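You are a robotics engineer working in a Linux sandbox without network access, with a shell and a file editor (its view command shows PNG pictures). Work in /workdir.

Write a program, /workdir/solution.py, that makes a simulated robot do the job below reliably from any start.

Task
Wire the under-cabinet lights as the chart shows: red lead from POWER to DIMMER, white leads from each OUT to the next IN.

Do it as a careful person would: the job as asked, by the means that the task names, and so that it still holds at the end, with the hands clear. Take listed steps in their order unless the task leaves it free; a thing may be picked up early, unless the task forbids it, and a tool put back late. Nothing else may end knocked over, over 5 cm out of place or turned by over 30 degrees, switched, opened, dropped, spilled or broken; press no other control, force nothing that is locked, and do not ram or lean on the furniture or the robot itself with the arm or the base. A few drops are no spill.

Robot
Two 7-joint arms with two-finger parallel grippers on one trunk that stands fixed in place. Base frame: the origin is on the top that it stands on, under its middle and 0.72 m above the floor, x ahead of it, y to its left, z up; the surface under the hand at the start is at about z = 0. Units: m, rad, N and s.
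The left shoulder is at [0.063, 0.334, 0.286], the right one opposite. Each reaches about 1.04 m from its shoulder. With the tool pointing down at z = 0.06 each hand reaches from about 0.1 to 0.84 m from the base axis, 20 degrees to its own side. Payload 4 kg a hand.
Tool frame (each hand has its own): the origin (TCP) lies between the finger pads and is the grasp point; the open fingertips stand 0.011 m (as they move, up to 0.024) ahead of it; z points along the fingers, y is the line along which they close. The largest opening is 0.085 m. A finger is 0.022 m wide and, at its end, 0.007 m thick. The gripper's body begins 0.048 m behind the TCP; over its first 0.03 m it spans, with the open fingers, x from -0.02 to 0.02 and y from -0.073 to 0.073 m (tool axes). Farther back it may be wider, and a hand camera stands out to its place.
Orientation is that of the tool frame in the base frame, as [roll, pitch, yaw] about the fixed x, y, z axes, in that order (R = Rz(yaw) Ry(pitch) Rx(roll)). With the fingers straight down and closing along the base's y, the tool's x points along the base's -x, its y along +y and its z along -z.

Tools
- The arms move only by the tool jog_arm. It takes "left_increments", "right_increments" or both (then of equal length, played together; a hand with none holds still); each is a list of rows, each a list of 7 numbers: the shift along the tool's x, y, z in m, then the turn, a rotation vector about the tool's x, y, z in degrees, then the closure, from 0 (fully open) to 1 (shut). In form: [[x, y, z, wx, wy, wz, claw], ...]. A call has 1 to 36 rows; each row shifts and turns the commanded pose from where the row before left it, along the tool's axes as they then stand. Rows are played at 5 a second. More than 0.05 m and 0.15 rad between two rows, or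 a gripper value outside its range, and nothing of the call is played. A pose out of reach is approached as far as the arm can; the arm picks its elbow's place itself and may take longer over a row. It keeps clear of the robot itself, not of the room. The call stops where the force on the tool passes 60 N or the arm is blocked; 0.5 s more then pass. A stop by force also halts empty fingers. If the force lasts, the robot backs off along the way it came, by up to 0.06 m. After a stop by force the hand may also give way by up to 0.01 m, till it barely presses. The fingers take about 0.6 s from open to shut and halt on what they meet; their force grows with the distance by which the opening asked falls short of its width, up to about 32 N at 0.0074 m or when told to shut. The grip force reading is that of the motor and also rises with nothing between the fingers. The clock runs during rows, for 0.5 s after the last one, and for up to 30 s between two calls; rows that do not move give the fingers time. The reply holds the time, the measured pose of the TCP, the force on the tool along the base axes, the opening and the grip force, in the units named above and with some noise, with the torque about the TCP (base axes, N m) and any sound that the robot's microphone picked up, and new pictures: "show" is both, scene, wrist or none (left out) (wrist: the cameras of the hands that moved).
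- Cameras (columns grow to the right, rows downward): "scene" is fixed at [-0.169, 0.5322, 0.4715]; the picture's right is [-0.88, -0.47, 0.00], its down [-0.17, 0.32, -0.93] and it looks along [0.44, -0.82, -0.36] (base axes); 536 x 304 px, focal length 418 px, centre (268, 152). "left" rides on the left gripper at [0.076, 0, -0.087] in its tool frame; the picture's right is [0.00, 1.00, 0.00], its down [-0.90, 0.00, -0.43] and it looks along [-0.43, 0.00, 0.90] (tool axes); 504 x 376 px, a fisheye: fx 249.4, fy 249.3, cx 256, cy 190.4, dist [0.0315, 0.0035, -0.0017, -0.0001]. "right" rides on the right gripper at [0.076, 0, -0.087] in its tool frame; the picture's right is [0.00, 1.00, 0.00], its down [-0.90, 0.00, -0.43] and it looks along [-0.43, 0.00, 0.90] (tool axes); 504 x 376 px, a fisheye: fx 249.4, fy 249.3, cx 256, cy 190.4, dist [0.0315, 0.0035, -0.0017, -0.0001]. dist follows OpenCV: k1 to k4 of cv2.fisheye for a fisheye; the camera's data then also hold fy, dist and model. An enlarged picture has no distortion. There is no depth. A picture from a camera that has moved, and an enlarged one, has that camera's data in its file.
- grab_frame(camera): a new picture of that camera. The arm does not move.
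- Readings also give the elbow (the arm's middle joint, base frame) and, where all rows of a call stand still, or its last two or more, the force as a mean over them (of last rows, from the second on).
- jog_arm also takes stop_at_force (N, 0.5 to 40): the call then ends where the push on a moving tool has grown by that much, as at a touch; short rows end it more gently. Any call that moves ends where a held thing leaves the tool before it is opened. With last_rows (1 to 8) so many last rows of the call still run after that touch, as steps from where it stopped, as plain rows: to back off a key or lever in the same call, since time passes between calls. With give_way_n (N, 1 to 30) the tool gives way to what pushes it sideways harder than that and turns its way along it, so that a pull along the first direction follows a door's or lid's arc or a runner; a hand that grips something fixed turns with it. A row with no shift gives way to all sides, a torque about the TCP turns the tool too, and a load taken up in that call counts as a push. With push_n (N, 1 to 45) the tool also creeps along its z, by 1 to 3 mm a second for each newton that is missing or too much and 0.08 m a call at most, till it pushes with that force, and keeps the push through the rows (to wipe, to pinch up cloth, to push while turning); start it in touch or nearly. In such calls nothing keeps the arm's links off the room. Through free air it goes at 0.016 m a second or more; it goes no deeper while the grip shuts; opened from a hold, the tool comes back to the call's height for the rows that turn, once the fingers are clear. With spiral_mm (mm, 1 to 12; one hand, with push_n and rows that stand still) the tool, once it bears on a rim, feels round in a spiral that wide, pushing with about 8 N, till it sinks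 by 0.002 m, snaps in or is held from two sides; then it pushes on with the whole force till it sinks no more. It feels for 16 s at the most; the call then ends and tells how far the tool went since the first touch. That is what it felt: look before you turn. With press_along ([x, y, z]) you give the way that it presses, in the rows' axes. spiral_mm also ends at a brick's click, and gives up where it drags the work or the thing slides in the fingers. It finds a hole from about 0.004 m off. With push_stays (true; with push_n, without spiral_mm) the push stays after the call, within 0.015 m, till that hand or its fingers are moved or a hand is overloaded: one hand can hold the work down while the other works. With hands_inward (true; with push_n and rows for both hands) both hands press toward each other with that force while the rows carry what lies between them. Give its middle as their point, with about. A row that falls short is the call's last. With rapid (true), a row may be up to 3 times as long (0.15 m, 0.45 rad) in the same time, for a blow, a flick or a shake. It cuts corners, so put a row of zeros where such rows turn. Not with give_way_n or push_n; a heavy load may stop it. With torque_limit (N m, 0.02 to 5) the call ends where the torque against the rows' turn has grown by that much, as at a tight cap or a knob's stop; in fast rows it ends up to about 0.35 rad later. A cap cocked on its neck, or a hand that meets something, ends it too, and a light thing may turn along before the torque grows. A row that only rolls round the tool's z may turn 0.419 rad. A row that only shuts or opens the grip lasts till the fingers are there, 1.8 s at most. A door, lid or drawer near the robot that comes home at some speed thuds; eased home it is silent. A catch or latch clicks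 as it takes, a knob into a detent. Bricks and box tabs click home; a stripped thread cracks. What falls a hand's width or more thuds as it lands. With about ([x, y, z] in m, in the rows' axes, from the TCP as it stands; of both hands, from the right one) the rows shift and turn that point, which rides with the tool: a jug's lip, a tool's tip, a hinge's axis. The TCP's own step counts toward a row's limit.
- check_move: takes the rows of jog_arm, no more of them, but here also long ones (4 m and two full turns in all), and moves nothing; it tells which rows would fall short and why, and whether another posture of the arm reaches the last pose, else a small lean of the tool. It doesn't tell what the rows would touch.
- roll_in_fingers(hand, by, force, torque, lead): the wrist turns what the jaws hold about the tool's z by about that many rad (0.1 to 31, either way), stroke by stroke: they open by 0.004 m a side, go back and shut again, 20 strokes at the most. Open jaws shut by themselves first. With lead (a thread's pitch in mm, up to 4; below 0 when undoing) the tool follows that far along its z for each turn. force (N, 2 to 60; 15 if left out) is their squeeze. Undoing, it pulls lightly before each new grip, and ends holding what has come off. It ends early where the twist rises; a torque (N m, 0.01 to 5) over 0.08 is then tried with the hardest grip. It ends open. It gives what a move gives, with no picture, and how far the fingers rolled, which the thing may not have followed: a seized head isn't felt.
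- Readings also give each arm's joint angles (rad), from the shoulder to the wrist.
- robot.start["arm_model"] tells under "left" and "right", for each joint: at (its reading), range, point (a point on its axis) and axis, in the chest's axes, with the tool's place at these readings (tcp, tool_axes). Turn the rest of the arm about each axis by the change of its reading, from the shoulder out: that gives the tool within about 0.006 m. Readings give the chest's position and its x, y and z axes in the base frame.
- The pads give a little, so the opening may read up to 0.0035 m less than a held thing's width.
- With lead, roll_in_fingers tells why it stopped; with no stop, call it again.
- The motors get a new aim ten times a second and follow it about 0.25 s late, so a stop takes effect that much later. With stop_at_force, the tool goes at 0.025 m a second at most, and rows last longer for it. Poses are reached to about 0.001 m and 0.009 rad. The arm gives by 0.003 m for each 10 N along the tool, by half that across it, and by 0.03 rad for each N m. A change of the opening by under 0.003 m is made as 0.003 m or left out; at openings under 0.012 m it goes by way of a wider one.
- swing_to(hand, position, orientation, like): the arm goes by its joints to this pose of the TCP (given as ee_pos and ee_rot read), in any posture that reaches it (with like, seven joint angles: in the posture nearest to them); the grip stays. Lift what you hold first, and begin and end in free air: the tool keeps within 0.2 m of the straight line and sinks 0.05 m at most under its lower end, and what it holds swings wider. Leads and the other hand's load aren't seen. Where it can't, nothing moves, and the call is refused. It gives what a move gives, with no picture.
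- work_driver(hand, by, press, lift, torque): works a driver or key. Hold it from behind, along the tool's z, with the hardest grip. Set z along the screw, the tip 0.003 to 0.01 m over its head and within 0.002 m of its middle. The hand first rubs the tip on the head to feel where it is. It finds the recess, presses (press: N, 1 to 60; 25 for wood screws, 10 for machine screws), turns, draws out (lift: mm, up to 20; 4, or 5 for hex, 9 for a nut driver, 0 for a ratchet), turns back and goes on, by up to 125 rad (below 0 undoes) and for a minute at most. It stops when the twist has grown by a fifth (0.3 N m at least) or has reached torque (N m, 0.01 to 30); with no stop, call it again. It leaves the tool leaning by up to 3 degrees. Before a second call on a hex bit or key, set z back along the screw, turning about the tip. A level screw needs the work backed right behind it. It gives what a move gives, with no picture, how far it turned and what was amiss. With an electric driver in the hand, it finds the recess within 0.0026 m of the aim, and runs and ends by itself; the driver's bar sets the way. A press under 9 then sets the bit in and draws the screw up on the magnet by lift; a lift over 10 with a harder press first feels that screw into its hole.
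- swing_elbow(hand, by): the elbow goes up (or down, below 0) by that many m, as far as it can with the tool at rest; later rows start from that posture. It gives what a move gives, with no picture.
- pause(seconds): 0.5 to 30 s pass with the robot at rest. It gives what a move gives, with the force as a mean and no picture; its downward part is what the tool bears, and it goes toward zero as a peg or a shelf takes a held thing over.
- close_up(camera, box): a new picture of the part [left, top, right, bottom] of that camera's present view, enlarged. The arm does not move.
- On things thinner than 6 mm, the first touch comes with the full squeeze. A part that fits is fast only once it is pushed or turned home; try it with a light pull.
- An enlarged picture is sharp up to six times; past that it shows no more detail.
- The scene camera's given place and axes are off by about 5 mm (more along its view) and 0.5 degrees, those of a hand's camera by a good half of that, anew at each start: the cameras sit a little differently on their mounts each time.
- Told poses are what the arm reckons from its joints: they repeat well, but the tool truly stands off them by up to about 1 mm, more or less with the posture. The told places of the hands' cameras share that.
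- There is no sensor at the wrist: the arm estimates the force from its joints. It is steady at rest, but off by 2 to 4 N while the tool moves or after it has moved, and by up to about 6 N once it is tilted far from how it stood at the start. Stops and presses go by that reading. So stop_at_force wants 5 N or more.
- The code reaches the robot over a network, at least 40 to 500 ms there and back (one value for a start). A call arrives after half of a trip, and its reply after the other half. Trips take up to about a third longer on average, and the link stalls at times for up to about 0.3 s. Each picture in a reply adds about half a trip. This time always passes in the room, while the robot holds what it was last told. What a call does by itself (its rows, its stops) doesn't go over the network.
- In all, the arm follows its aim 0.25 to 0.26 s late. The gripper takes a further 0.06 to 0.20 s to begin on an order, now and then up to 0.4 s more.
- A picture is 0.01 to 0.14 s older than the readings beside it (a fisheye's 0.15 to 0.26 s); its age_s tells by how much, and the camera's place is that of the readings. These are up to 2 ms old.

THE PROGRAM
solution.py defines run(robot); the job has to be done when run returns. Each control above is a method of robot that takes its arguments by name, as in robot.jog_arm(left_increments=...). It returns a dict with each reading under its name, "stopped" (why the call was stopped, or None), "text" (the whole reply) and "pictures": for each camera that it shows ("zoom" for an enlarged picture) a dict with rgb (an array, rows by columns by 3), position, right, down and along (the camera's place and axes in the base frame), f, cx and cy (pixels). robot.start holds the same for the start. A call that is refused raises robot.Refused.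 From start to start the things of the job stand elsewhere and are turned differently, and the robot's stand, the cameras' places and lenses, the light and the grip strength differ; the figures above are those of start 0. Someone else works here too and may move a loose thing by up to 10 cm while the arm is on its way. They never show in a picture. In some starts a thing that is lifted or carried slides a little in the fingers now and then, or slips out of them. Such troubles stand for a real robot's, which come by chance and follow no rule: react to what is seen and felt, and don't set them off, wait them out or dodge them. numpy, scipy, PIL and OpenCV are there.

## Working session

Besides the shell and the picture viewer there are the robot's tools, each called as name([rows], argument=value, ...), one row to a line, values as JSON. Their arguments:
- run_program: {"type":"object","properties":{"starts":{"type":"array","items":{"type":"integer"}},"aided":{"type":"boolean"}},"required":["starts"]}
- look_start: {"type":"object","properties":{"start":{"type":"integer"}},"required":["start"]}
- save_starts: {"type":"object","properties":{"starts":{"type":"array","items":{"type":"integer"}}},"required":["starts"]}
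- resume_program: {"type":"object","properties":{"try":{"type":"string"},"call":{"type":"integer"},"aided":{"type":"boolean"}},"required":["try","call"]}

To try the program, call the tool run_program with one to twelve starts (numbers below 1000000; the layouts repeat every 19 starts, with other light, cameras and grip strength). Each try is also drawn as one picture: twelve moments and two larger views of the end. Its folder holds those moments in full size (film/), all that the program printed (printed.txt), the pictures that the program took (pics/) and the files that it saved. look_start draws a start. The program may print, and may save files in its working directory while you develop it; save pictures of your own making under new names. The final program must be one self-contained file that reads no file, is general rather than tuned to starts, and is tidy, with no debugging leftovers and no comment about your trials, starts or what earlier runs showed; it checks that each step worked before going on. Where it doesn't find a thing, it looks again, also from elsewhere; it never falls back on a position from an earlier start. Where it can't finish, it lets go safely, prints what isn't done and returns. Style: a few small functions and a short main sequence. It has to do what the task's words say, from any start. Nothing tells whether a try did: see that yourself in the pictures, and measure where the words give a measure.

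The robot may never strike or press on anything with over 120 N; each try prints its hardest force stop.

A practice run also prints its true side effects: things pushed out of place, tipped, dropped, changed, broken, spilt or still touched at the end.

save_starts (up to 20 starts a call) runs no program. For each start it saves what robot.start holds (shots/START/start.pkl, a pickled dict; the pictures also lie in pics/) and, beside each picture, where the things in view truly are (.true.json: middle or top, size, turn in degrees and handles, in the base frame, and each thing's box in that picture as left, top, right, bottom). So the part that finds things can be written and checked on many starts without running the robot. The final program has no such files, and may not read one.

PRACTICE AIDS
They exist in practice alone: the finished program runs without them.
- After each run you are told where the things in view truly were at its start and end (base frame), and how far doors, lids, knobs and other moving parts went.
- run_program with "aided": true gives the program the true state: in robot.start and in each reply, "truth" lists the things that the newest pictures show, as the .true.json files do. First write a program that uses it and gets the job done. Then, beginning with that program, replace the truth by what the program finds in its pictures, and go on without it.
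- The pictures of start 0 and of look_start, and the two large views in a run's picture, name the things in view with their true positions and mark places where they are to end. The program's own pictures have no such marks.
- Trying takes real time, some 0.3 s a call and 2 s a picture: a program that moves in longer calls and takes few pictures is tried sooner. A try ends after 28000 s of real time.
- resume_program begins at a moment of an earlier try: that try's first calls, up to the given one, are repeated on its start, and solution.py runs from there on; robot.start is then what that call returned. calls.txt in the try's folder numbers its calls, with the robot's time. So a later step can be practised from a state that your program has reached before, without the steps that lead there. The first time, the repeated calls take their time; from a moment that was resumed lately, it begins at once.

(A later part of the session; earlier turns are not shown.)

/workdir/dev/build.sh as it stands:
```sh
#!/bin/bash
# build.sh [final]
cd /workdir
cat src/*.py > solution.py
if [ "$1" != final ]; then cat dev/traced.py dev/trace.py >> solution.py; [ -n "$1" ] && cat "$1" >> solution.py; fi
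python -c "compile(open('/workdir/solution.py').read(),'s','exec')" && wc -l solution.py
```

run_program(starts=[200,202,204,205,206,207])

```text
start 200: the program ran to its end; ended at 680 s after 400 calls; force stops 0; side effects: none; picture: runs/045_start200/film.png
truly, at the start (base frame, m): red lead middle [0.291, -0.043, 0.003]; red plug middle [0.422, -0.032, 0.007], turned -116.0 degrees; red plug middle [0.16, -0.055, 0.007], turned -100.0 degrees; white lead middle [0.662, -0.037, 0.003]; white plug middle [0.793, -0.024, 0.007], turned -106.0 degrees; white plug middle [0.531, -0.051, 0.007], turned -123.0 degrees; white lead middle [0.757, -0.104, 0.003]; white plug middle [0.884, -0.139, 0.007], turned -127.0 degrees; white plug middle [0.629, -0.07, 0.007], turned -144.0 degrees; white lead middle [0.467, -0.16, 0.003]; white plug middle [0.598, -0.147, 0.007], turned -106.0 degrees; white plug middle [0.336, -0.173, 0.007], turned -123.0 degrees; wiring chart middle [0.635, -0.312, 0.133], turned -180.0 degrees
truly, at the end (base frame, m): red lead middle [0.689, 0.172, 0.012]; red plug middle [0.75, 0.124, 0.025], turned 5.0 degrees; red plug middle [0.665, 0.116, 0.025], turned 42.0 degrees; white lead middle [0.279, 0.146, 0.013]; white plug middle [0.342, 0.089, 0.025], turned -176.0 degrees; white plug middle [0.261, 0.082, 0.025], turned 20.0 degrees; white lead middle [0.427, 0.168, 0.015]; white plug middle [0.476, 0.101, 0.024], turned 5.0 degrees; white plug middle [0.396, 0.093, 0.025], turned 5.0 degrees; white lead middle [0.544, 0.169, 0.018]; white plug middle [0.612, 0.113, 0.025], turned -120.0 degrees; white plug middle [0.53, 0.105, 0.025], turned -175.0 degrees
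DROP carry_lead [0.11 0.   0.36]
setback: the fingers are 0.0 m apart, so they hold no plug
END t 679.5 calls 400 plugged 8

start 202: the program ran to its end; ended at 763 s after 429 calls; force stops 0; side effects: none; picture: runs/045_start202/film.png
truly, at the start (base frame, m): red lead middle [0.754, 0.006, 0.003]; red plug middle [0.622, 0.017, 0.007], turned 54.0 degrees; red plug middle [0.885, -0.006, 0.007], turned 70.0 degrees; white lead middle [0.29, 0.045, 0.005]; white plug middle [0.163, 0.06, 0.007], turned -26.0 degrees; white plug middle [0.418, 0.019, 0.007], turned 0.0 degrees; white lead middle [0.318, 0.043, 0.003]; white plug middle [0.191, 0.005, 0.007], turned -156.0 degrees; white plug middle [0.448, 0.07, 0.007], turned -156.0 degrees; white lead middle [0.71, 0.113, 0.003]; white plug middle [0.58, 0.134, 0.007], turned 59.0 degrees; white plug middle [0.84, 0.092, 0.007], turned 42.0 degrees; wiring chart middle [0.68, 0.28, 0.133], turned 4.0 degrees
truly, at the end (base frame, m): red lead middle [0.346, -0.184, 0.014]; red plug middle [0.382, -0.116, 0.025], turned 115.0 degrees; red plug middle [0.296, -0.112, 0.025], turned 87.0 degrees; white lead middle [0.618, -0.196, 0.013]; white plug middle [0.651, -0.128, 0.025], turned -88.0 degrees; white plug middle [0.571, -0.124, 0.025], turned -146.0 degrees; white lead middle [0.483, -0.19, 0.013]; white plug middle [0.436, -0.118, 0.025], turned -94.0 degrees; white plug middle [0.517, -0.122, 0.025], turned 153.0 degrees; white lead middle [0.753, -0.203, 0.014]; white plug middle [0.705, -0.13, 0.025], turned -3.0 degrees; white plug middle [0.786, -0.134, 0.026], turned 167.0 degrees
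setback: no plug is to be seen that a hand can take to its socket
setback: no plug is to be seen that a hand can take to its socket
setback: no plug is to be seen that a hand can take to its socket
DROP carry_lead [-0.01  0.17  0.37]
setback: the fingers are 0.0 m apart, so they hold no plug
DROP carry_lead [ 0.29 -0.2   0.37]
setback: the fingers are 0.0 m apart, so they hold no plug
setback: no plug is to be seen that a hand can take to its socket
setback: no plug is to be seen that a hand can take to its socket
END t 763.1 calls 429 plugged 8

start 204: the program ran to its end; ended at 745 s after 451 calls; force stops 0; side effects: none; picture: runs/045_start204/film.png
truly, at the start (base frame, m): red lead middle [0.732, 0.019, 0.003]; red plug middle [0.602, 0.043, 0.007], turned 49.0 degrees; red plug middle [0.862, -0.004, 0.007], turned 65.0 degrees; white lead middle [0.378, 0.038, 0.003]; white plug middle [0.247, 0.056, 0.007], turned 60.0 degrees; white plug middle [0.508, 0.021, 0.007], turned 43.0 degrees; white lead middle [0.414, 0.101, 0.003]; white plug middle [0.282, 0.107, 0.007], turned 66.0 degrees; white plug middle [0.545, 0.095, 0.007], turned 49.0 degrees; white lead middle [0.797, 0.059, 0.003]; white plug middle [0.666, 0.069, 0.007], turned 64.0 degrees; white plug middle [0.928, 0.05, 0.007], turned 47.0 degrees; wiring chart middle [0.614, 0.264, 0.133], turned -20.0 degrees
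truly, at the end (base frame, m): red lead middle [0.357, -0.166, 0.016]; red plug middle [0.324, -0.093, 0.026], turned 175.0 degrees; red plug middle [0.41, -0.099, 0.025], turned 175.0 degrees; white lead middle [0.622, -0.187, 0.017]; white plug middle [0.598, -0.116, 0.025], turned -173.0 degrees; white plug middle [0.679, -0.123, 0.026], turned -66.0 degrees; white lead middle [0.774, -0.169, 0.015]; white plug middle [0.813, -0.135, 0.025], turned 175.0 degrees; white plug middle [0.732, -0.128, 0.025], turned -5.0 degrees; white lead middle [0.51, -0.176, 0.015]; white plug middle [0.464, -0.104, 0.025], turned 2.0 degrees; white plug middle [0.544, -0.111, 0.025], turned 164.0 degrees
DROP carry_lead [-0.11 -0.    0.11]
setback: the fingers are 0.0 m apart, so they hold no plug
setback: no plug is to be seen that a hand can take to its socket
setback: no plug is to be seen that a hand can take to its socket
DROP carry_lead [0.21 0.02 0.37]
setback: the fingers are 0.0 m apart, so they hold no plug
DROP carry_lead [0.02 0.11 0.37]
setback: the fingers are 0.0 m apart, so they hold no plug
END t 745.2 calls 451 plugged 8

start 205: the program ran to its end; ended at 1066 s after 541 calls; force stops 0; side effects: none; picture: runs/045_start205/film.png
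truly, at the start (base frame, m): red lead middle [0.67, -0.021, 0.003]; red plug middle [0.543, 0.016, 0.007], turned 43.0 degrees; red plug middle [0.796, -0.059, 0.007], turned 58.0 degrees; white lead middle [0.248, 0.071, 0.003]; white plug middle [0.125, 0.119, 0.007], turned 47.0 degrees; white plug middle [0.371, 0.023, 0.007], turned 30.0 degrees; white lead middle [0.348, 0.092, 0.003]; white plug middle [0.22, 0.122, 0.007], turned 55.0 degrees; white plug middle [0.477, 0.063, 0.007], turned 38.0 degrees; white lead middle [0.702, 0.061, 0.003]; white plug middle [0.571, 0.079, 0.007], turned 60.0 degrees; white plug middle [0.832, 0.043, 0.007], turned 44.0 degrees; wiring chart middle [0.533, 0.25, 0.133], turned -18.0 degrees
truly, at the end (base frame, m): red lead middle [0.253, -0.161, 0.013]; red plug middle [0.216, -0.083, 0.025], turned 88.0 degrees; red plug middle [0.301, -0.1, 0.025], turned -12.0 degrees; white lead middle [0.593, -0.287, 0.007]; white plug middle [0.598, -0.411, 0.007], turned -147.0 degrees; white plug middle [0.618, -0.163, 0.025], turned 142.0 degrees; white lead middle [0.668, -0.308, 0.025]; white plug middle [0.621, -0.428, 0.009], turned 130.0 degrees; white plug middle [0.698, -0.18, 0.026], turned -11.0 degrees; white lead middle [0.511, -0.213, 0.015]; white plug middle [0.486, -0.137, 0.025], turned 169.0 degrees; white plug middle [0.566, -0.152, 0.025], turned 121.0 degrees
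DROP wire [-0.02 -0.01  0.1 ]
setback: the fingers are 0.0 m apart, so they hold no plug
setback: no plug is to be seen that a hand can take to its socket
DROP carry_lead [ 0.3  -0.19  0.28]
setback: the fingers are 0.0 m apart, so they hold no plug
DROP carry_lead [ 0.06 -0.08  0.28]
setback: the fingers are 0.0 m apart, so they hold no plug
setback: no plug is to be seen that a hand can take to its socket
setback: no plug is to be seen that a hand can take to its socket
setback: no plug is to be seen that a hand can take to its socket
setback: no plug is to be seen that a hand can take to its socket
setback: the right arm did not get through: stopped (right hand): the arm was blocked; the commanded pose is now the measured one
setback: the fingers do not get round the plug
setback: no plug is to be seen that a hand can take to its socket
setback: no plug is to be seen that a hand can take to its socket
setback: the plug is no longer where it was seen
setback: the plug is no longer where it was seen
setback: no plug is to be seen that a hand can take to its socket
setback: no plug is to be seen that a hand can take to its socket
setback: the plug is no longer where it was seen
setback: no plug is to be seen that a hand can take to its socket
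setback: no plug is to be seen that a hand can take to its socket
setback: the plug is no longer where it was seen
setback: the plug is no longer where it was seen
setback: no plug is to be seen that a hand can take to its socket
not done: the white lead from DIMMER OUT to 1 IN
END t 1065.8 calls 541 plugged 6

start 206: the program ran to its end; ended at 630 s after 364 calls; force stops 0; side effects: none; picture: runs/045_start206/film.png
truly, at the start (base frame, m): red lead middle [0.345, -0.045, 0.003]; red plug middle [0.476, -0.033, 0.007], turned -116.0 degrees; red plug middle [0.214, -0.056, 0.007], turned -100.0 degrees; white lead middle [0.754, -0.034, 0.003]; white plug middle [0.885, -0.031, 0.007], turned -110.0 degrees; white plug middle [0.622, -0.038, 0.007], turned -127.0 degrees; white lead middle [0.729, -0.081, 0.003]; white plug middle [0.861, -0.076, 0.007], turned -109.0 degrees; white plug middle [0.598, -0.087, 0.007], turned -126.0 degrees; white lead middle [0.404, -0.114, 0.003]; white plug middle [0.529, -0.074, 0.007], turned -94.0 degrees; white plug middle [0.278, -0.155, 0.007], turned -111.0 degrees; wiring chart middle [0.704, -0.21, 0.133], turned 180.0 degrees
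truly, at the end (base frame, m): red lead middle [0.757, 0.17, 0.011]; red plug middle [0.808, 0.127, 0.024], turned -5.0 degrees; red plug middle [0.723, 0.124, 0.024], turned 175.0 degrees; white lead middle [0.494, 0.162, 0.013]; white plug middle [0.533, 0.12, 0.025], turned 137.0 degrees; white plug middle [0.452, 0.118, 0.024], turned 102.0 degrees; white lead middle [0.348, 0.186, 0.013]; white plug middle [0.317, 0.115, 0.025], turned 87.0 degrees; white plug middle [0.399, 0.117, 0.025], turned 33.0 degrees; white lead middle [0.61, 0.186, 0.014]; white plug middle [0.587, 0.121, 0.025], turned -27.0 degrees; white plug middle [0.668, 0.123, 0.025], turned 152.0 degrees
END t 629.7 calls 364 plugged 8

start 207: the program ran to its end; ended at 1181 s after 570 calls; force stops 0; side effects: none; picture: runs/045_start207/film.png
truly, at the start (base frame, m): red lead middle [0.278, -0.161, 0.003]; red plug middle [0.307, -0.032, 0.007], turned -44.0 degrees; red plug middle [0.248, -0.289, 0.007], turned -28.0 degrees; white lead middle [0.378, 0.246, 0.003]; white plug middle [0.426, 0.369, 0.007], turned -43.0 degrees; white plug middle [0.331, 0.123, 0.007], turned -60.0 degrees; white lead middle [0.423, 0.236, 0.003]; white plug middle [0.464, 0.361, 0.007], turned -40.0 degrees; white plug middle [0.383, 0.11, 0.007], turned -57.0 degrees; white lead middle [0.337, -0.123, 0.003]; white plug middle [0.377, 0.003, 0.007], turned -39.0 degrees; white plug middle [0.298, -0.249, 0.007], turned -56.0 degrees; wiring chart middle [0.541, -0.027, 0.133], turned -103.0 degrees
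truly, at the end (base frame, m): red lead middle [0.171, 0.256, 0.012]; red plug middle [0.242, 0.303, 0.026], turned 167.0 degrees; red plug middle [0.221, 0.22, 0.025], turned -104.0 degrees; white lead middle [0.12, -0.008, 0.029]; white plug middle [0.156, -0.042, 0.026], turned 173.0 degrees; white plug middle [0.176, 0.036, 0.025], turned -156.0 degrees; white lead middle [0.131, 0.129, 0.014]; white plug middle [0.189, 0.089, 0.025], turned -39.0 degrees; white plug middle [0.208, 0.167, 0.025], turned -35.0 degrees; white lead middle [0.066, -0.13, 0.011]; white plug middle [0.144, -0.095, 0.025], turned -1.0 degrees; white plug middle [0.124, -0.173, 0.025], turned -37.0 degrees
DROP carry_lead [ 0.05 -0.19  0.37]
setback: the fingers are 0.0 m apart, so they hold no plug
setback: the plug is no longer where it was seen
setback: no plug is to be seen that a hand can take to its socket
setback: no plug is to be seen that a hand can take to its socket
DROP carry_lead [ 0.13 -0.13  0.44]
setback: the fingers are 0.0 m apart, so they hold no plug
END t 1181.2 calls 570 plugged 8
```

```bash
cd /workdir && cat dev/lg.sh dev/sv.py; grep -n "^!!\|^<< look\|^<< best\|^>> wire\|^<< wire\|blocked\|^<< plug_in" runs/045_start205/log.txt | cut -c1-300
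```

```text
#!/bin/bash
# lg.sh RUN_startN : log without swings
grep -v "swing\|grab\|close_up\|fit \|trace_lead\|let_go\|>> best\|>> measure" /workdir/runs/$1/log.txt | sed 's/\[[-0-9., ]\{30,\}\] \[/[/' | cut -c1-${2:-230}
# sv.py RUN n n n ... : sheet of the pictures with these call numbers
exec(open('/workdir/dev/ld.py').read())
ims=[];S=int(os.environ.get("S",420))
args=sys.argv[1:];run=None
for a in args:
    if '_' in a: run=a;continue
    d=pickle.load(open(f'/workdir/runs/{run}/v{int(a):03d}.pkl','rb'))
    im=np.ascontiguousarray(d['p']['rgb']).copy()
    k=S/max(im.shape[:2]) if d['p'].get('model')!='fisheye' else S/504
    im=cv2.resize(im,None,fx=k,fy=k,interpolation=cv2.INTER_AREA)
    cv2.putText(im,f"{run[4:]}:{a} {d['step'][-1] if d['step'] else ''}",(5,18),0,0.55,(255,255,0),2);ims.append(im)
sheet(ims,min(int(os.environ.get("C",4)),len(ims)))
21:<< look_over [[0.81 (u0.1930 v0.1500 z0.0065 h172 p-0)] [0.80 (u0.4590 v0.1290 z0.0065 h0 p-0)]] cpu 1.7
53:>> wire red
57:<< look_over [[0.71 (u0.4490 v0.1250 z0.0064 h-8 p-0)] [0.69 (u0.1880 v0.1490 z0.0064 h172 p-0)]] cpu 1.9
59:<< best_plan [3.5 right POWER OUT side1 lean0 roll0 gap0.004 plug(u0.1880 v0.1490 z0.0064 h172 p-0)] cpu 0.8
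98:<< plug_in None cpu 0.0
107:<< look_for_tail [[0.69 (u-0.0530 v-0.2524 z0.0064 h-53 p-0)]] cpu 0.6
109:<< best_plan [3.0 left DIMMER IN side1 lean-15 roll15 gap0.004 plug(u-0.0530 v-0.2524 z0.0064 h-53 p-0)] cpu 0.2
137:!! DROP ['wire'] [-0.022  -0.0078  0.1045]
141:!! plug_in the fingers are 0.0 m apart, so they hold no plug
153:<< look_for_tail [] cpu 0.6
155:!! best_plan no plug is to be seen that a hand can take to its socket
201:<< look_for_tail [[0.79 (u-0.0260 v-0.1864 z0.0064 h15 p-0)]] cpu 0.7
203:<< best_plan [1.9 left DIMMER IN side1 lean0 roll15 gap0.004 plug(u-0.0260 v-0.1864 z0.0064 h15 p-0)] cpu 0.2
232:<< plug_in None cpu 0.0
263:<< wire True cpu 25.5
264:>> wire white
268:<< look_over [[0.99 (u0.1160 v0.1810 z0.0064 h0 p-0)] [0.98 (u-0.1560 v0.1880 z0.0064 h180 p-0)] [0.98 (u0.2020 v0.2150 z0.0064 h180 p-0)] [0.97 (u0.0190 v0.1190 z0.0064 h-15 p-0)] [0.96 (u-0.2460 v0.1660 z0.0064 h172 p-0)] [0.94 (u0.4660 v0.2300 z0.0064 h0 p-0)]] cpu 1.7
270:<< best_plan [2.1 right 2 OUT side1 lean0 roll0 gap0.004 plug(u0.1160 v0.1810 z0.0064 h0 p-0)] cpu 0.7
300:!! DROP ['wire', 'carry_lead'] [ 0.297  -0.1915  0.2779]
307:!! plug_in the fingers are 0.0 m apart, so they hold no plug
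317:<< look_over [[0.97 (u0.0170 v0.1210 z0.0064 h-15 p-0)] [0.90 (u0.2010 v0.2150 z0.0064 h180 p-0)] [0.82 (u0.4680 v0.2300 z0.0064 h0 p-0)]] cpu 1.7
319:<< best_plan [1.9 right 2 OUT side1 lean5 roll0 gap0.004 plug(u0.0170 v0.1210 z0.0064 h-15 p-0)] cpu 0.7
356:<< plug_in None cpu 0.0
364:<< look_for_tail [[0.87 (u0.3330 v-0.2424 z0.0064 h150 p-0)] [0.75 (u0.2950 v-0.2714 z0.0064 h-90 p-0)]] cpu 0.5
366:<< best_plan [1.9 right 3 IN side1 lean0 roll0 gap0.004 plug(u0.3330 v-0.2424 z0.0064 h150 p-0)] cpu 0.2
395:<< plug_in None cpu 0.0
426:<< wire True cpu 6.3
427:>> wire white
431:<< look_over [[0.98 (u0.2020 v0.2150 z0.0064 h180 p-0)] [0.89 (u0.4700 v0.2320 z0.0064 h7 p-0)] [0.62 (u0.3150 v0.2270 z0.0064 h158 p-0)]] cpu 1.9
433:<< best_plan [1.7 right 2 IN side1 lean0 roll0 gap0.004 plug(u0.2020 v0.2150 z0.0064 h180 p-0)] cpu 0.8
460:!! DROP ['wire', 'carry_lead'] [ 0.0633 -0.0793  0.2782]
467:!! plug_in the fingers are 0.0 m apart, so they hold no plug
477:<< look_over [] cpu 1.8
479:!! best_plan no plug is to be seen that a hand can take to its socket
486:<< look_over [] cpu 1.9
488:!! best_plan no plug is to be seen that a hand can take to its socket
492:<< look_over [[0.87 (u0.1870 v-0.1310 z0.0064 h112 p-0)] [0.85 (u0.0640 v-0.1540 z0.0064 h98 p-0)] [0.72 (u0.3290 v-0.2310 z0.0064 h-30 p-0)]] cpu 1.9
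494:<< best_plan [0.6 right 1 OUT side1 lean0 roll0 gap0.004 plug(u0.1870 v-0.1310 z0.0064 h112 p-0)] cpu 0.8
529:<< plug_in None cpu 0.0
537:<< look_for_tail [[0.89 (u0.1800 v-0.2334 z0.0064 h-45 p-0)] [0.70 (u0.3290 v-0.2274 z0.0064 h-22 p-0)]] cpu 0.6
539:<< best_plan [1.3 right 2 IN side1 lean5 roll0 gap0.004 plug(u0.1800 v-0.2334 z0.0064 h-45 p-0)] cpu 0.2
568:<< plug_in None cpu 0.0
599:<< wire True cpu 10.9
600:>> wire white
604:<< look_over [] cpu 1.8
606:!! best_plan no plug is to be seen that a hand can take to its socket
610:<< look_over [] cpu 1.8
612:!! best_plan no plug is to be seen that a hand can take to its socket
619:<< look_over [[0.78 (u0.3270 v-0.2300 z0.0064 h-30 p-0)] [0.73 (u0.3280 v-0.2740 z0.0064 h-112 p-0)]] cpu 1.9
621:<< best_plan [3.2 right DIMMER OUT side1 lean0 roll0 gap0.004 plug(u0.3280 v-0.2740 z0.0064 h-112 p-0)] cpu 0.4
647:415 t794 swing r [0.6566, -0.3298, 0.2499] [-0.02, 0.47, -0.0, 1.1, -0.01, 1.28, -2.2] dq 0.18 [0.6, 4.1, -11.4] 0.0133 stops so far: 1 | stopped (right hand): the arm was blocked; the commanded pose is now the measured one
648:!! carry_lead the right arm did not get through: stopped (right hand): the arm was blocked; the commanded pose is now the measured one
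662:<< look_over [[0.85 (u0.3240 v-0.2570 z0.0064 h-68 p-0)] [0.72 (u0.3540 v-0.2780 z0.0064 h-120 p-0)] [0.67 (u0.3970 v-0.0660 z0.0064 h75 p-0)] [0.64 (u0.3890 v-0.1000 z0.0064 h90 p-0)]] cpu 2.0
664:<< best_plan [1.1 right DIMMER OUT side1 lean5 roll0 gap0.004 plug(u0.3540 v-0.2780 z0.0064 h-120 p-0)] cpu 0.5
686:!! take the fingers do not get round the plug
699:<< look_over [] cpu 2.0
701:!! best_plan no plug is to be seen that a hand can take to its socket
706:<< look_over [] cpu 1.9
708:!! best_plan no plug is to be seen that a hand can take to its socket
715:<< look_over [[0.68 (u0.1620 v-0.0920 z0.0064 h135 p-0)] [0.65 (u0.1770 v-0.0480 z0.0064 h52 p-0)] [0.63 (u0.2590 v-0.0730 z0.0064 h-90 p-0)] [0.63 (u0.3180 v-0.2550 z0.0064 h-75 p-0)]] cpu 2.1
717:<< best_plan [2.1 right DIMMER OUT side1 lean12 roll0 gap0.004 plug(u0.2590 v-0.0730 z0.0064 h-90 p-0)] cpu 0.9
725:!! measure_plug the plug is no longer where it was seen
730:<< look_over [[0.65 (u0.2360 v-0.0990 z0.0064 h45 p-0)] [0.63 (u0.3200 v-0.2500 z0.0064 h-68 p-0)]] cpu 2.1
732:<< best_plan [1.6 right DIMMER OUT side1 lean12 roll0 gap0.004 plug(u0.2360 v-0.0990 z0.0064 h45 p-0)] cpu 0.5
737:!! measure_plug the plug is no longer where it was seen
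740:<< wire False cpu 18.5
741:>> wire red
769:<< wire True cpu 0.2
770:>> wire white
798:<< wire True cpu 0.2
799:>> wire white
826:<< wire True cpu 0.2
827:>> wire white
831:<< look_over [] cpu 2.0
833:!! best_plan no plug is to be seen that a hand can take to its socket
837:<< look_over [] cpu 2.1
839:!! best_plan no plug is to be seen that a hand can take to its socket
846:<< look_over [[0.80 (u0.3230 v-0.2580 z0.0064 h-68 p-0)] [0.66 (u0.3950 v-0.0660 z0.0064 h75 p-0)]] cpu 2.0
848:<< best_plan [3.8 right DIMMER OUT side1 lean-15 roll0 gap0.004 plug(u0.3950 v-0.0660 z0.0064 h75 p-0)] cpu 0.4
855:!! measure_plug the plug is no longer where it was seen
860:<< look_over [] cpu 2.0
862:!! best_plan no plug is to be seen that a hand can take to its socket
869:<< look_over [] cpu 2.0
871:!! best_plan no plug is to be seen that a hand can take to its socket
876:<< look_over [[0.67 (u0.1780 v-0.0560 z0.0064 h45 p-0)]] cpu 1.9
878:<< best_plan [3.3 right DIMMER OUT side1 lean12 roll0 gap0.004 plug(u0.1780 v-0.0560 z0.0064 h45 p-0)] cpu 0.7
883:!! measure_plug the plug is no longer where it was seen
890:<< look_over [[0.65 (u0.2360 v-0.0990 z0.0064 h45 p-0)] [0.65 (u0.3210 v-0.2520 z0.0064 h-68 p-0)]] cpu 2.0
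892:<< best_plan [4.1 right DIMMER OUT side1 lean12 roll0 gap0.004 plug(u0.2360 v-0.0990 z0.0064 h45 p-0)] cpu 0.4
897:!! measure_plug the plug is no longer where it was seen
901:<< look_over [] cpu 1.9
903:!! best_plan no plug is to be seen that a hand can take to its socket
906:<< wire False cpu 17.8
```

```bash
cd /workdir && grep -n "^!!\|^<< look\|^<< best\|^>> wire\|^<< wire\|blocked\|^<< plug_in\|^>> lay" runs/045_start202/log.txt | cut -c1-260 | head -40
```

```text
20:<< look_over [[0.84 (u0.2100 v0.1230 z0.0065 h180 p-0)] [0.81 (u0.4790 v0.1120 z0.0065 h-0 p-0)]] cpu 1.7
51:>> wire red
55:<< look_over [[0.63 (u0.4660 v0.1220 z0.0065 h0 p-0)]] cpu 1.7
57:!! best_plan no plug is to be seen that a hand can take to its socket
61:<< look_over [[0.65 (u0.4680 v0.1200 z0.0065 h-8 p-0)]] cpu 1.8
63:!! best_plan no plug is to be seen that a hand can take to its socket
70:<< look_over [[0.76 (u0.4740 v0.1190 z0.0065 h0 p-0)]] cpu 1.9
72:!! best_plan no plug is to be seen that a hand can take to its socket
77:<< look_over [[0.79 (u0.2090 v0.1310 z0.0065 h-180 p-0)]] cpu 1.8
79:<< best_plan [2.9 right DIMMER IN side1 lean12 roll0 gap0.004 plug(u0.2090 v0.1310 z0.0065 h-180 p-0)] cpu 0.7
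115:<< plug_in None cpu 0.0
124:<< look_for_tail [[0.65 (u-0.0780 v-0.2624 z0.0065 h-112 p-0)]] cpu 0.7
126:<< best_plan [3.0 right POWER OUT side-1 lean0 roll0 gap0.004 plug(u-0.0780 v-0.2624 z0.0065 h-112 p-0)] cpu 0.1
157:<< plug_in None cpu 0.0
188:<< wire True cpu 9.4
189:>> wire white
194:<< look_over [[0.98 (u0.1590 v0.2450 z0.0065 h172 p-0)] [0.97 (u0.0300 v0.1740 z0.0065 h0 p-0)] [0.97 (u0.0050 v0.1230 z0.0065 h-8 p-0)] [0.95 (u-0.2580 v0.1510 z0.0065 h-172 p-0)] [0.92 (u-0.2270 v0.0980 z0.0065 h-165 p-0)] [0.90 (u0.4240 v0.2150 z0.0065 
196:<< best_plan [2.2 right 2 OUT side1 lean0 roll-15 gap0.004 plug(u0.0300 v0.1740 z0.0065 h0 p-0)] cpu 0.9
220:!! DROP ['wire', 'carry_lead'] [-0.0055  0.1664  0.3666]
223:!! carry_lead the fingers are 0.0 m apart, so they hold no plug
233:<< look_over [[0.98 (u-0.2550 v0.1520 z0.0065 h-180 p-0)] [0.98 (u0.1610 v0.2450 z0.0065 h172 p-0)] [0.97 (u-0.1540 v0.1330 z0.0065 h-165 p-0)] [0.96 (u0.0100 v0.1200 z0.0065 h-15 p-0)] [0.88 (u0.4260 v0.2150 z0.0065 h-8 p-0)]] cpu 2.1
235:<< best_plan [0.4 right 2 OUT side1 lean5 roll-15 gap0.004 plug(u-0.1540 v0.1330 z0.0065 h-165 p-0)] cpu 0.9
261:!! DROP ['wire', 'carry_lead'] [ 0.292  -0.2004  0.3685]
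264:!! carry_lead the fingers are 0.0 m apart, so they hold no plug
277:<< look_over [[0.98 (u0.1580 v0.2450 z0.0065 h172 p-0)] [0.96 (u-0.2530 v0.1500 z0.0065 h-180 p-0)] [0.95 (u0.0130 v0.1200 z0.0065 h-8 p-0)] [0.91 (u0.4240 v0.2150 z0.0065 h-8 p-0)]] cpu 2.0
279:<< best_plan [2.3 right 2 OUT side1 lean12 roll-15 gap0.004 plug(u0.1580 v0.2450 z0.0065 h172 p-0)] cpu 0.8
314:<< plug_in None cpu 0.0
322:<< look_for_tail [[0.82 (u0.3300 v-0.1704 z0.0065 h7 p-0)] [0.89 (u0.2920 v-0.2704 z0.0065 h-75 p-0)]] cpu 0.5
324:<< best_plan [1.5 right 3 IN side1 lean0 roll-15 gap0.004 plug(u0.2920 v-0.2704 z0.0065 h-75 p-0)] cpu 0.1
354:<< plug_in None cpu 0.0
385:<< wire True cpu 10.4
386:>> wire white
390:<< look_over [[0.97 (u-0.2530 v0.1500 z0.0065 h-180 p-0)] [0.95 (u0.0130 v0.1200 z0.0065 h-8 p-0)]] cpu 1.7
392:<< best_plan [1.9 right 1 OUT side1 lean0 roll0 gap0.004 plug(u0.0130 v0.1200 z0.0065 h-8 p-0)] cpu 0.7
429:<< plug_in None cpu 0.0
437:<< look_for_tail [[0.71 (u0.3320 v-0.1704 z0.0065 h7 p-0)] [0.82 (u0.2100 v-0.2614 z0.0065 h-60 p-0)]] cpu 0.6
439:<< best_plan [1.6 right 2 IN side1 lean0 roll0 gap0.004 plug(u0.2100 v-0.2614 z0.0065 h-60 p-0)] cpu 0.1
469:<< plug_in None cpu 0.0
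500:<< wire True cpu 3.8
501:>> wire white
```

```bash
cd /workdir && cat dev/ld.py && S=504 C=3 python dev/sv.py 045_start202 $(ls runs/045_start202 | grep '^v' | sed 's/v0*//;s/.pkl//' | sed -n '5p;12,16p' | tr '\n' ' ')
```

```text
import glob,pickle,sys,os
src=''.join(open(f).read() for f in sorted(glob.glob('/workdir/src/*.py')))
exec(compile(src,'src','exec'))
np.set_printoptions(precision=4,suppress=True,linewidth=170)
def toolof(st,h):
    T=np.eye(4);T[:3,:3]=Rotation.from_euler('xyz',st[h+'_ee_rot']).as_matrix();T[:3,3]=st[h+'_ee_pos'];return T
def mk(p,st,h,corr=np.eye(4),table=None):
    v=View(p,toolof(st,h),st[h+'_width'],corr,table);v.hand=h
    return v
def survey_views(s):
    d=glob.glob(f'/workdir/runs/00[67]_start{s}')[0];out=[]
    for f in sorted(glob.glob(d+'/p0*.pkl')):
        p,st,_=pickle.load(open(f,'rb'));out.append(mk(p,st,f.split('_')[-1][:-4]))
    return out
def draw(v,P,col=(0,255,0),im=None,k=1):
    if im is None: im=cv2.resize(v.rgb.astype(np.uint8),None,fx=k,fy=k,interpolation=cv2.INTER_CUBIC)
    for u in v.project(np.asarray(P)):
        u=(u+0.5)*k-0.5
        if 0<=u[0]<im.shape[1]-1 and 0<=u[1]<im.shape[0]-1: im[int(round(u[1])),int(round(u[0]))]=col
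    return im
def sheet(ims,cols,f='/workdir/dev/s.png'):
    ims=[np.dstack([i]*3) if i.ndim==2 else i for i in ims]
    H=max(i.shape[0] for i in ims);W=max(i.shape[1] for i in ims)
    o=np.zeros(((len(ims)+cols-1)//cols*H,cols*W,3),np.uint8)
    for k,i in enumerate(ims): o[k//cols*H:k//cols*H+i.shape[0],k%cols*W:k%cols*W+i.shape[1]]=i
    cv2.imwrite(f,o[:,:,::-1])
def truth0(s):
    import json;T={}
    for c in ['scene','left','right']:
        for t in json.load(open(f'/workdir/shots/{s}/pics/000_{c}.true.json'))['things']: T[(t['name'],tuple(t['centre']))]=t
    return list(T.values())
def loadv(f,table=None):
    d=pickle.load(open(f,'rb'));v=mk(d['p'],d['st'],d['hand'],d['mount'],table);v.d=d;v.name=os.path.basename(f)[:-4];return v
def views_of(run):
    out=[];tab={}
    for f in sorted(glob.glob(f'/workdir/runs/{run}*/v*.pkl'),key=lambda f:int(os.path.basename(f)[1:-4])):
        d=pickle.load(open(f,'rb'));z=d['p'].get('model')!='fisheye'
        try: v=loadv(f,tab.get(d['hand']) if z else None)
        except Exception: v=loadv(f,np.zeros(3))
        tab[d['hand']]=v.table;out.append(v)
    return out
def label(v,im=None):
    im=v.rgb.astype(np.uint8).copy() if im is None else im
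    cv2.putText(im,v.name+' '+(v.d['step'][-1] if v.d['step'] else ''),(5,18),0,0.6,(255,255,0),2);return im
```

View /workdir/dev/s.png

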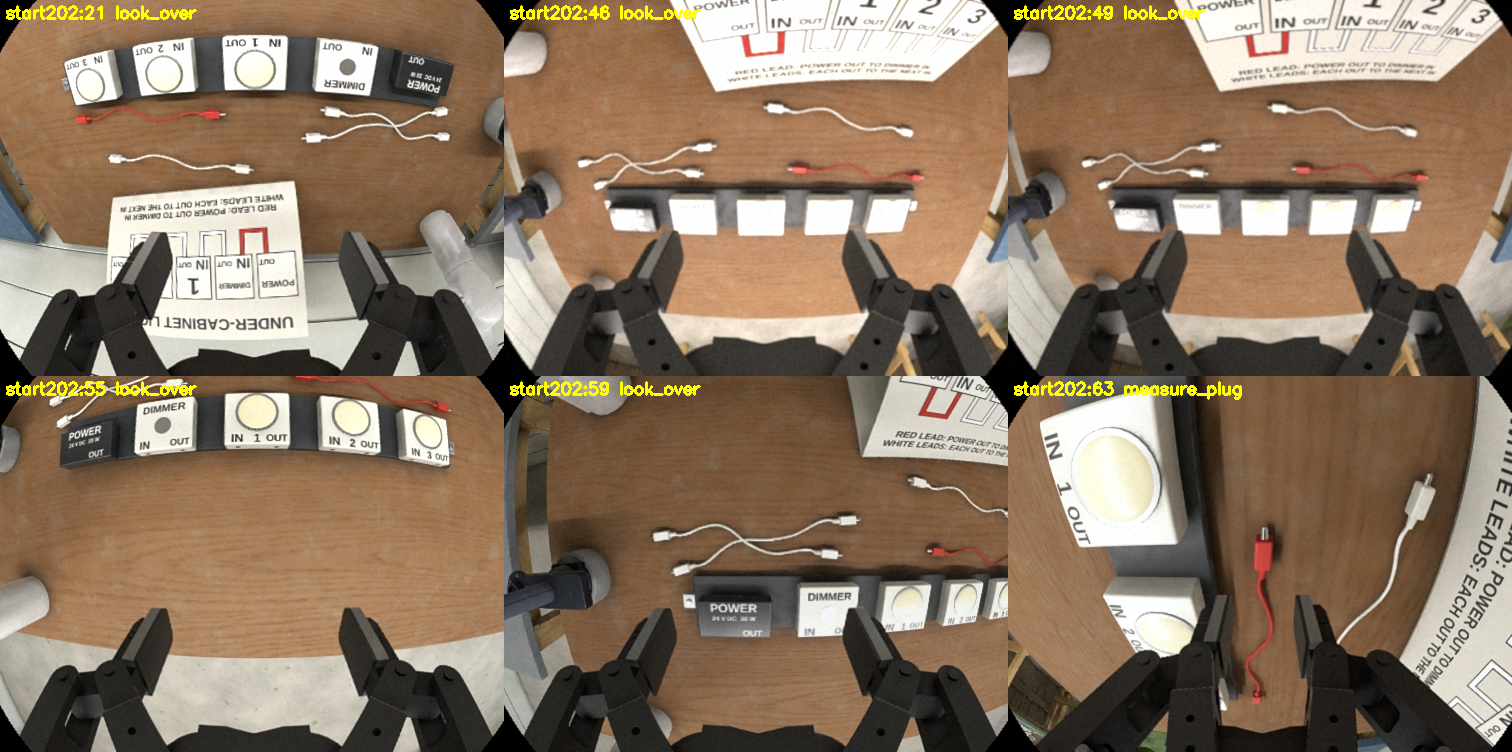

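```bash
cd /workdir && for r in 045_start205 045_start207 045_start204; do grep -B1 "^<< look_over\|^<< look_for" runs/$r/log.txt | grep grab | cut -d' ' -f1 | tr '\n' ' '; echo; done; grep -n "DROP" -A3 runs/045_start20[47]/log.txt | grep -v "^--" | cut -c1-100 | awk 'NR%4==1||NR%4==2'
```

```text
22 48 85 114 146 181 211 248 283 310 316 319 353 389 392 398 424 446 450 456 467 493 496 502 512 518 522 532 539 
21 47 83 143 171 184 221 264 299 377 380 386 416 450 
22 48 75 81 84 118 159 186 226 266 290 326 362 396 
runs/045_start204/log.txt:88:!! DROP ['wire', 'carry_lead'] [-0.1132 -0.0006  0.1054]
runs/045_start204/log.txt-89-68 t146 jog l 2 {} [0.3247, -0.0783, 0.1052] [0.88, 0.57, -0.04, 1.84, 
runs/045_start204/log.txt:265:!! DROP ['wire', 'carry_lead'] [0.2117 0.0174 0.3704]
runs/045_start204/log.txt-266-178 t328 jog r 2 {} [0.6496, -0.0891, 0.3702] [0.38, 0.55, -0.0, 0.97,
runs/045_start204/log.txt:425:!! DROP ['wire', 'carry_lead'] [0.0242 0.1102 0.3671]
runs/045_start204/log.txt-426-283 t493 jog r 2 {} [0.471, 0.0196, 0.367] [0.68, 0.24, 0.0, 1.48, -0.
runs/045_start207/log.txt:226:!! DROP ['wire', 'carry_lead'] [ 0.0503 -0.1933  0.3686]
runs/045_start207/log.txt-227-161 t356 jog r 2 {} [0.0281, 0.1875, 0.3683] [1.64, 0.51, 0.01, 0.99, 
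runs/045_start207/log.txt:607:!! DROP ['wire', 'carry_lead'] [ 0.1319 -0.1289  0.4439]
runs/045_start207/log.txt-608-406 t847 jog r 2 {} [0.0705, 0.093, 0.444] [1.72, 0.04, 0.08, 1.43, 0.
```

```bash
cd /workdir && S=504 C=3 python dev/sv.py 045_start205 211 248 310 319 353 045_start207 171 184 377 045_start204 186
```

```text
(no output)
```

View /workdir/dev/s.png

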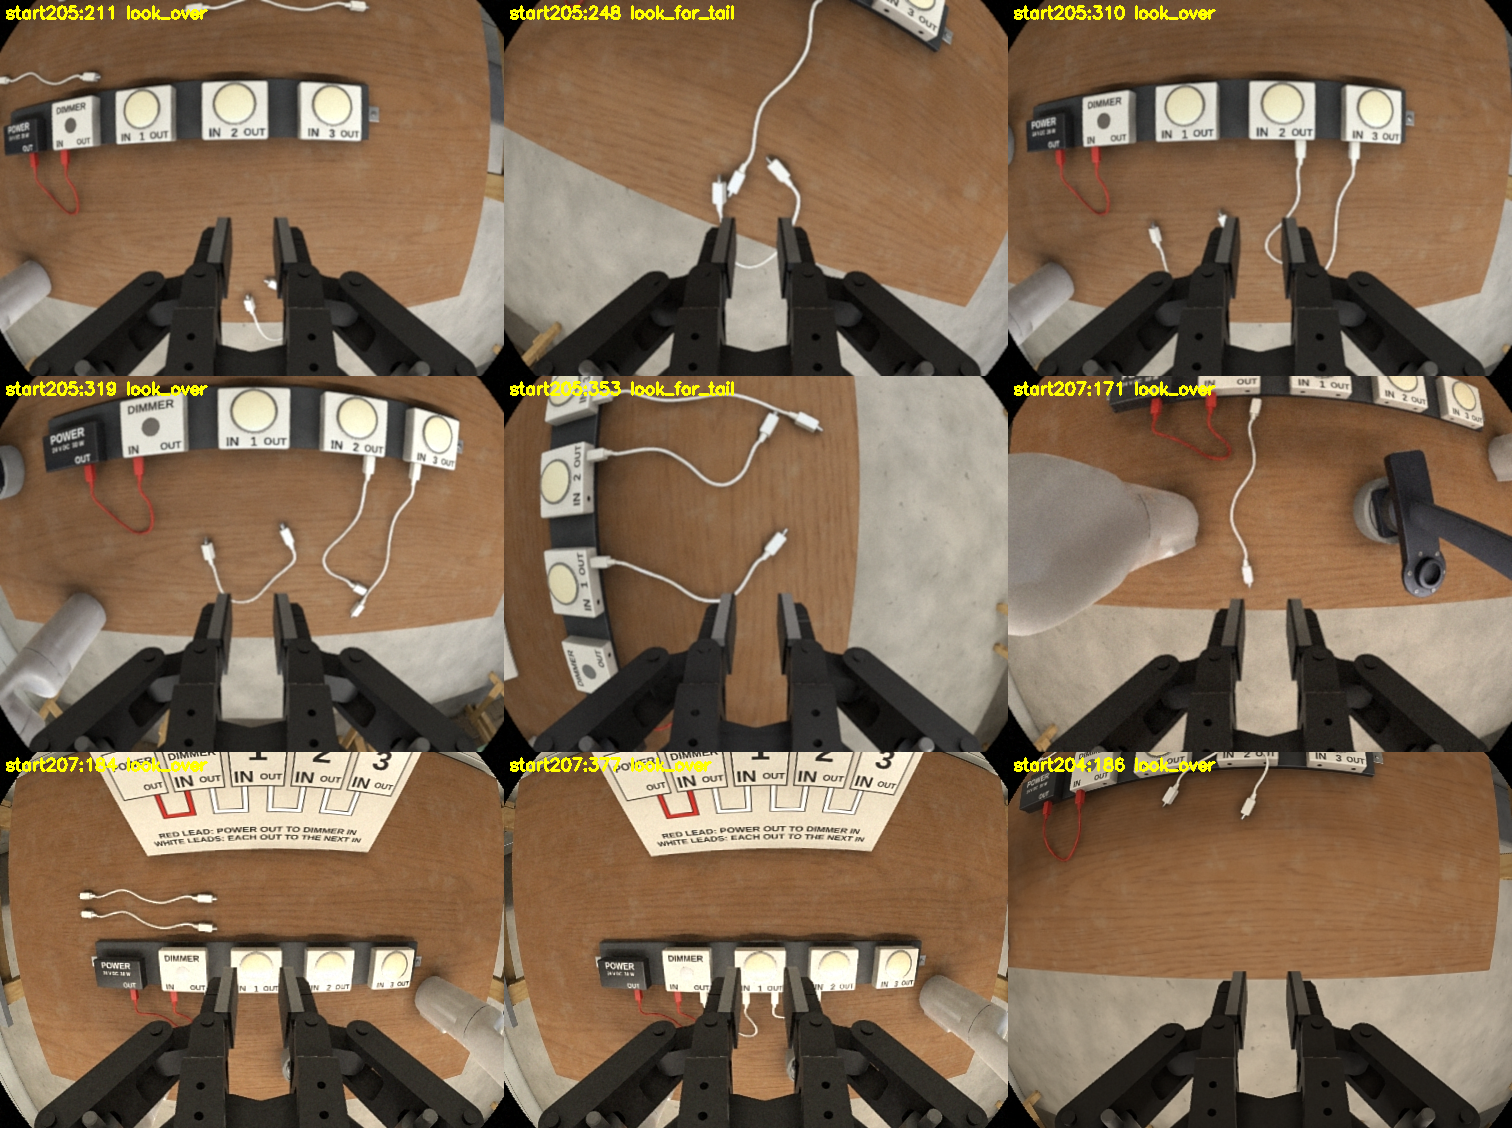

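```bash
cd /workdir && grep -h "^<< look_for_tail" runs/039*/log.txt runs/040*/log.txt runs/044*/log.txt | awk '{print gsub(/\(u/,"")}' | sort | uniq -c; grep "^<< look_for_tail" runs/039*/log.txt runs/040*/log.txt runs/044*/log.txt | awk 'gsub(/\(u/,"(u")>1' | cut -c1-250; grep "   line" runs/0[34]*/log.txt | grep "\['[A-Z0-9 ]*'\]" | cut -c1-250; cat dev/mkx.py dev/xfold.sh dev/sl.py
```

```text
    119 1
      1 2
      1 6
runs/044_start194/log.txt:<< look_for_tail [[0.76 (u0.0470 v-0.2344 z0.0065 h-143 p-0)] [0.37 (u0.1230 v-0.0964 z0.0065 h-83 p-0)]] cpu 0.6
runs/044_start195/log.txt:<< look_for_tail [[0.84 (u0.4410 v-0.1874 z0.0064 h-8 p-0)] [-0.05 (u0.0900 v-0.0474 z0.0064 h128 p-0)] [0.02 (u0.1180 v-0.0894 z0.0064 h-60 p-0)] [0.22 (u0.2310 v-0.0664 z0.0064 h-83 p-0)] [0.01 (u0.1600 v-0.0424 z0.0064 h-
runs/033_start21/log.txt:   line 219 ['2 IN'] gap 8.5 at 4 [[246, -54, 25], [265, -76, 16], [279, -100, 5], [287, -128, 5], [301, -154, 8], [322, -175, 7], [349, -186, 5], [374, -202, 8]]
runs/033_start21/log.txt:   line 286 ['2 IN'] gap 9.7 at 4 [[247, -54, 23], [269, -71, 13], [293, -87, 5], [313, -109, 3], [337, -126, 4], [365, -135, 4], [395, -132, 4], [416, -126, 22]]
runs/033_start21/log.txt:   line 351 ['2 IN'] gap 11.4 at 4 [[248, -54, 26], [270, -72, 18], [291, -90, 6], [306, -115, 2], [327, -136, 1], [353, -150, 3], [383, -153, 2], [410, -160, 10]]
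runs/033_start21/log.txt:   line 584 ['2 OUT'] gap 48.1 at 4 [[296, -55, 24], [306, -81, 13], [312, -108, 5], [317, -138, 6], [330, -164, 8], [355, -180, 8], [384, -182, 5], [413, -185, 10]]
runs/034_start56/log.txt:   line 255 ['DIMMER IN'] gap -1.1 at 14 misfit 0.37 [[-27, -55, 25], [-40, -81, 22], [-65, -95, 30], [-80, -77, 43], [-76, -48, 48], [-79, -21, 37], [-102, -26, 27], [-119, -37, 9]]
runs/034_start56/log.txt:   line 297 ['DIMMER IN'] gap -11.3 at 19 misfit 0.47 [[-26, -55, 25], [-33, -83, 31], [-56, -101, 34], [-83, -108, 25], [-104, -125, 11], [-109, -153, 4], [-108, -183, 4], [-103, -212, 1]]
runs/034_start56/log.txt:   line 318 ['DIMMER IN'] gap -6.0 at 25 misfit 0.46 [[-27, -55, 26], [-33, -83, 31], [-50, -99, 50], [-53, -116, 73], [-52, -144, 85], [-51, -173, 92], [-52, -202, 98], [-54, -231, 104]]
runs/034_start56/log.txt:   line 655 ['DIMMER IN'] gap -11.6 at 21 misfit 0.46 [[-27, -55, 25], [-34, -83, 32], [-56, -100, 34], [-85, -108, 34], [-105, -129, 31], [-107, -159, 28], [-105, -188, 25], [-101, -218, 20]]
runs/034_start56/log.txt:   line 675 ['DIMMER IN'] gap -11.4 at 17 misfit 0.47 [[-26, -55, 25], [-34, -83, 32], [-57, -100, 32], [-85, -108, 26], [-106, -127, 23], [-108, -157, 22], [-105, -187, 23], [-103, -217, 24]]
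runs/034_start56/log.txt:   line 724 ['DIMMER IN'] gap -12.0 at 17 misfit 0.46 [[-29, -55, 25], [-35, -82, 32], [-57, -100, 33], [-86, -109, 31], [-107, -127, 22], [-117, -154, 16], [-123, -183, 18], [-130, -213, 16]]
runs/035_start59/log.txt:   line 504 ['1 OUT'] gap 11.6 at 7 misfit 0.13 [[168, -52, 24], [194, -42, 30], [221, -35, 38], [242, -21, 38], [251, 4, 39], [279, 6, 42], [302, -7, 29], [317, -15, 5]]
runs/035_start59/log.txt:   line 532 ['1 OUT'] gap 11.1 at 27 misfit 0.11 [[165, -41, 12], [169, -16, 3], [167, -3, 26], [162, -25, 36], [165, -52, 27], [193, -43, 29], [220, -36, 36], [249, -35, 43]]
runs/035_start59/log.txt:   line 572 ['1 OUT'] gap 12.1 at 7 misfit 0.11 [[169, -52, 26], [196, -42, 33], [225, -36, 37], [246, -21, 29], [251, 3, 40], [279, 3, 42], [303, -3, 28], [320, -9, 4]]
runs/035_start78/log.txt:   line 227 ['2 IN'] gap 8.2 at 6 misfit 0.2 [[246, -54, 23], [265, -74, 17], [286, -63, 32], [269, -42, 37], [246, -27, 37], [248, 1, 41], [278, 2, 38], [307, 2, 38]]
runs/035_start78/log.txt:   line 256 ['2 IN'] gap 7.0 at 18 misfit 0.2 [[255, -38, 37], [281, -50, 37], [277, -73, 23], [251, -64, 16], [242, -40, 27], [264, -39, 38], [284, -58, 31], [269, -75, 18]]
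runs/035_start78/log.txt:   line 284 ['2 IN'] gap 5.4 at 19 misfit 0.2 [[255, -38, 37], [280, -49, 37], [277, -73, 25], [253, -67, 13], [244, -47, 28], [265, -40, 38], [283, -57, 28], [272, -58, 1]]
runs/035_start78/log.txt:   line 541 ['2 IN'] gap 22.3 at 1 misfit 0.13 [[254, -38, 37], [280, -50, 34], [301, -65, 25], [318, -89, 21], [332, -112, 9], [358, -123, 4], [379, -106, 10], [382, -78, 18]]
runs/035_start78/log.txt:   line 583 ['2 IN'] gap 11.0 at 4 misfit 0.16 [[247, -54, 26], [270, -73, 23], [284, -57, 35], [265, -39, 42], [244, -27, 32], [248, 1, 39], [276, 2, 40], [306, 3, 39]]
runs/035_start78/log.txt:   line 613 ['2 IN'] gap 10.0 at 4 misfit 0.17 [[247, -54, 25], [270, -73, 22], [289, -56, 27], [299, -29, 24], [301, -7, 43], [292, 4, 68], [289, 3, 98], [283, 5, 127]]
runs/045_start205/log.txt:   line 134 ['POWER OUT'] gap 176.1 at 0 misfit 0.18 [[-112, -54, 19], [-94, -73, 6], [-70, -89, 2], [-48, -109, 1], [-24, -127, 2], [5, -123, 2], [30, -107, 1], [55, -92, 6]]
# mkx.py RUN CALL 'code' : experiment file that revives a worker (w) at that moment
import sys,glob,pickle,numpy as np
run,call,code=sys.argv[1],int(sys.argv[2]),sys.argv[3]
fs=[f for f in sorted(glob.glob(f'/workdir/runs/{run}/v*.pkl'))]
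d=pickle.load(open(([f for f in fs if int(f[-7:-4])>=call]+fs[-1:])[0],'rb'))
mounts={h:np.eye(4).tolist() for h in('left','right')}
for f in fs:
    e=pickle.load(open(f,'rb'));mounts[e['hand']]=e['mount'].tolist()
s=open('/workdir/dev/revive.py').read()+f'''
def run(robot):
    h=min(HANDS,key=lambda k:robot.start[k+"_ee_pos"][2])
    w=revive(robot,np.array({d['rail'].tolist()}),h,chart=np.array({d['chart'].tolist()}))
    w.opening={{k:w.width(k) if w.width(k)>0.016 else 0 for k in HANDS}}
    w.mount={{k:np.array(m) for k,m in {mounts}.items()}};w.room.plugged={d['plugged'] or 'set()'};w.missed=[];room=w.room
    w.sightings=[(k,) for k in HANDS]
    try:
        {code}
    except Exception:
        print(_traceback.format_exc()[-400:])
    w.park()
'''
open('/workdir/dev/x.py','w').write(s)
#!/bin/bash
# xfold.sh RUN CALL colour A B
python dev/mkx.py $1 $2 'globals()["check_seats"]=lambda *a:None
        any(goes_through(finish_lead,w,"'$3'",["'"$4"'","'"$5"'"]) for _ in range(2))' && dev/build.sh dev/x.py
# sl.py RUN... : traced cables drawn on their pictures (env RE=1 traces anew, env V=views to show)
exec(open('/workdir/dev/ld.py').read())
ims=[];S=int(os.environ.get('S',330));V=[int(c) for c in os.environ.get('V','0123')]
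for run in sys.argv[1:]:
  for f in sorted(glob.glob(f'/workdir/runs/{run.split(":")[0]}/line{(run+":*").split(":")[1]}.pkl')):
    line,col,so=pickle.load(open(f,'rb'));n=int(f[-7:-4])
    vs=[loadv(g) for g in [g for g in sorted(glob.glob(os.path.dirname(f)+'/v*.pkl')) if int(g[-7:-4])<=n][-4:]]
    room=Room(vs[0].d['rail'],{h:PARKED for h in HANDS});room.chart=vs[0].d['chart'];room.working=vs[0].hand;room.plugged=vs[0].d['plugged']
    if os.environ.get('RE'): line=follow_cable(room,cable_misfit(room,vs,col),so)
    if os.environ.get('LEN'):
        o=[]
        for CABLE in (0.18,0.192,0.204,0.216,0.228,0.24):
            l=follow_cable(room,cable_misfit(room,vs,col),so);o.append((round(float(np.mean([v.sample(cable_misfit(v,col),l[None]) for v in vs])),3),round(1000*float(length(np.diff(l,axis=0)).sum())),round(1000*float(room.robot_distance(l,'left').min()),1)))
        print(o);CABLE=0.228
    g=room.robot_distance(line,'left').min()
    for k in V:
        v=vs[k];K=S/(230 if len(so)>1 else 330);im=cv2.resize(v.rgb.astype(np.uint8),None,fx=K,fy=K,interpolation=cv2.INTER_CUBIC)
        for u in (v.project(line)+0.5)*K-0.5: cv2.circle(im,tuple(np.round(u).astype(int).tolist()),1,(0,160,0) if col=='white' else (0,255,255),-1)
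        c=(v.project(apply(room.rail,(np.mean([SOCKETS[x] for x in so]),-0.045,0.02)))*K).astype(int);im=np.pad(im,((S,S),(S,S),(0,0)))
        im=np.ascontiguousarray(im[c[1]+S//2:c[1]+S//2+S,c[0]+S//2:c[0]+S//2+S])
        cv2.putText(im,f"{f.split('/')[-2].replace('start','')}:{n} gap {g*1e3:.1f}",(3,14),0,0.5,(255,255,0),2);ims.append(im)
sheet(ims,min(len(ims),int(os.environ.get('C',6))))
```

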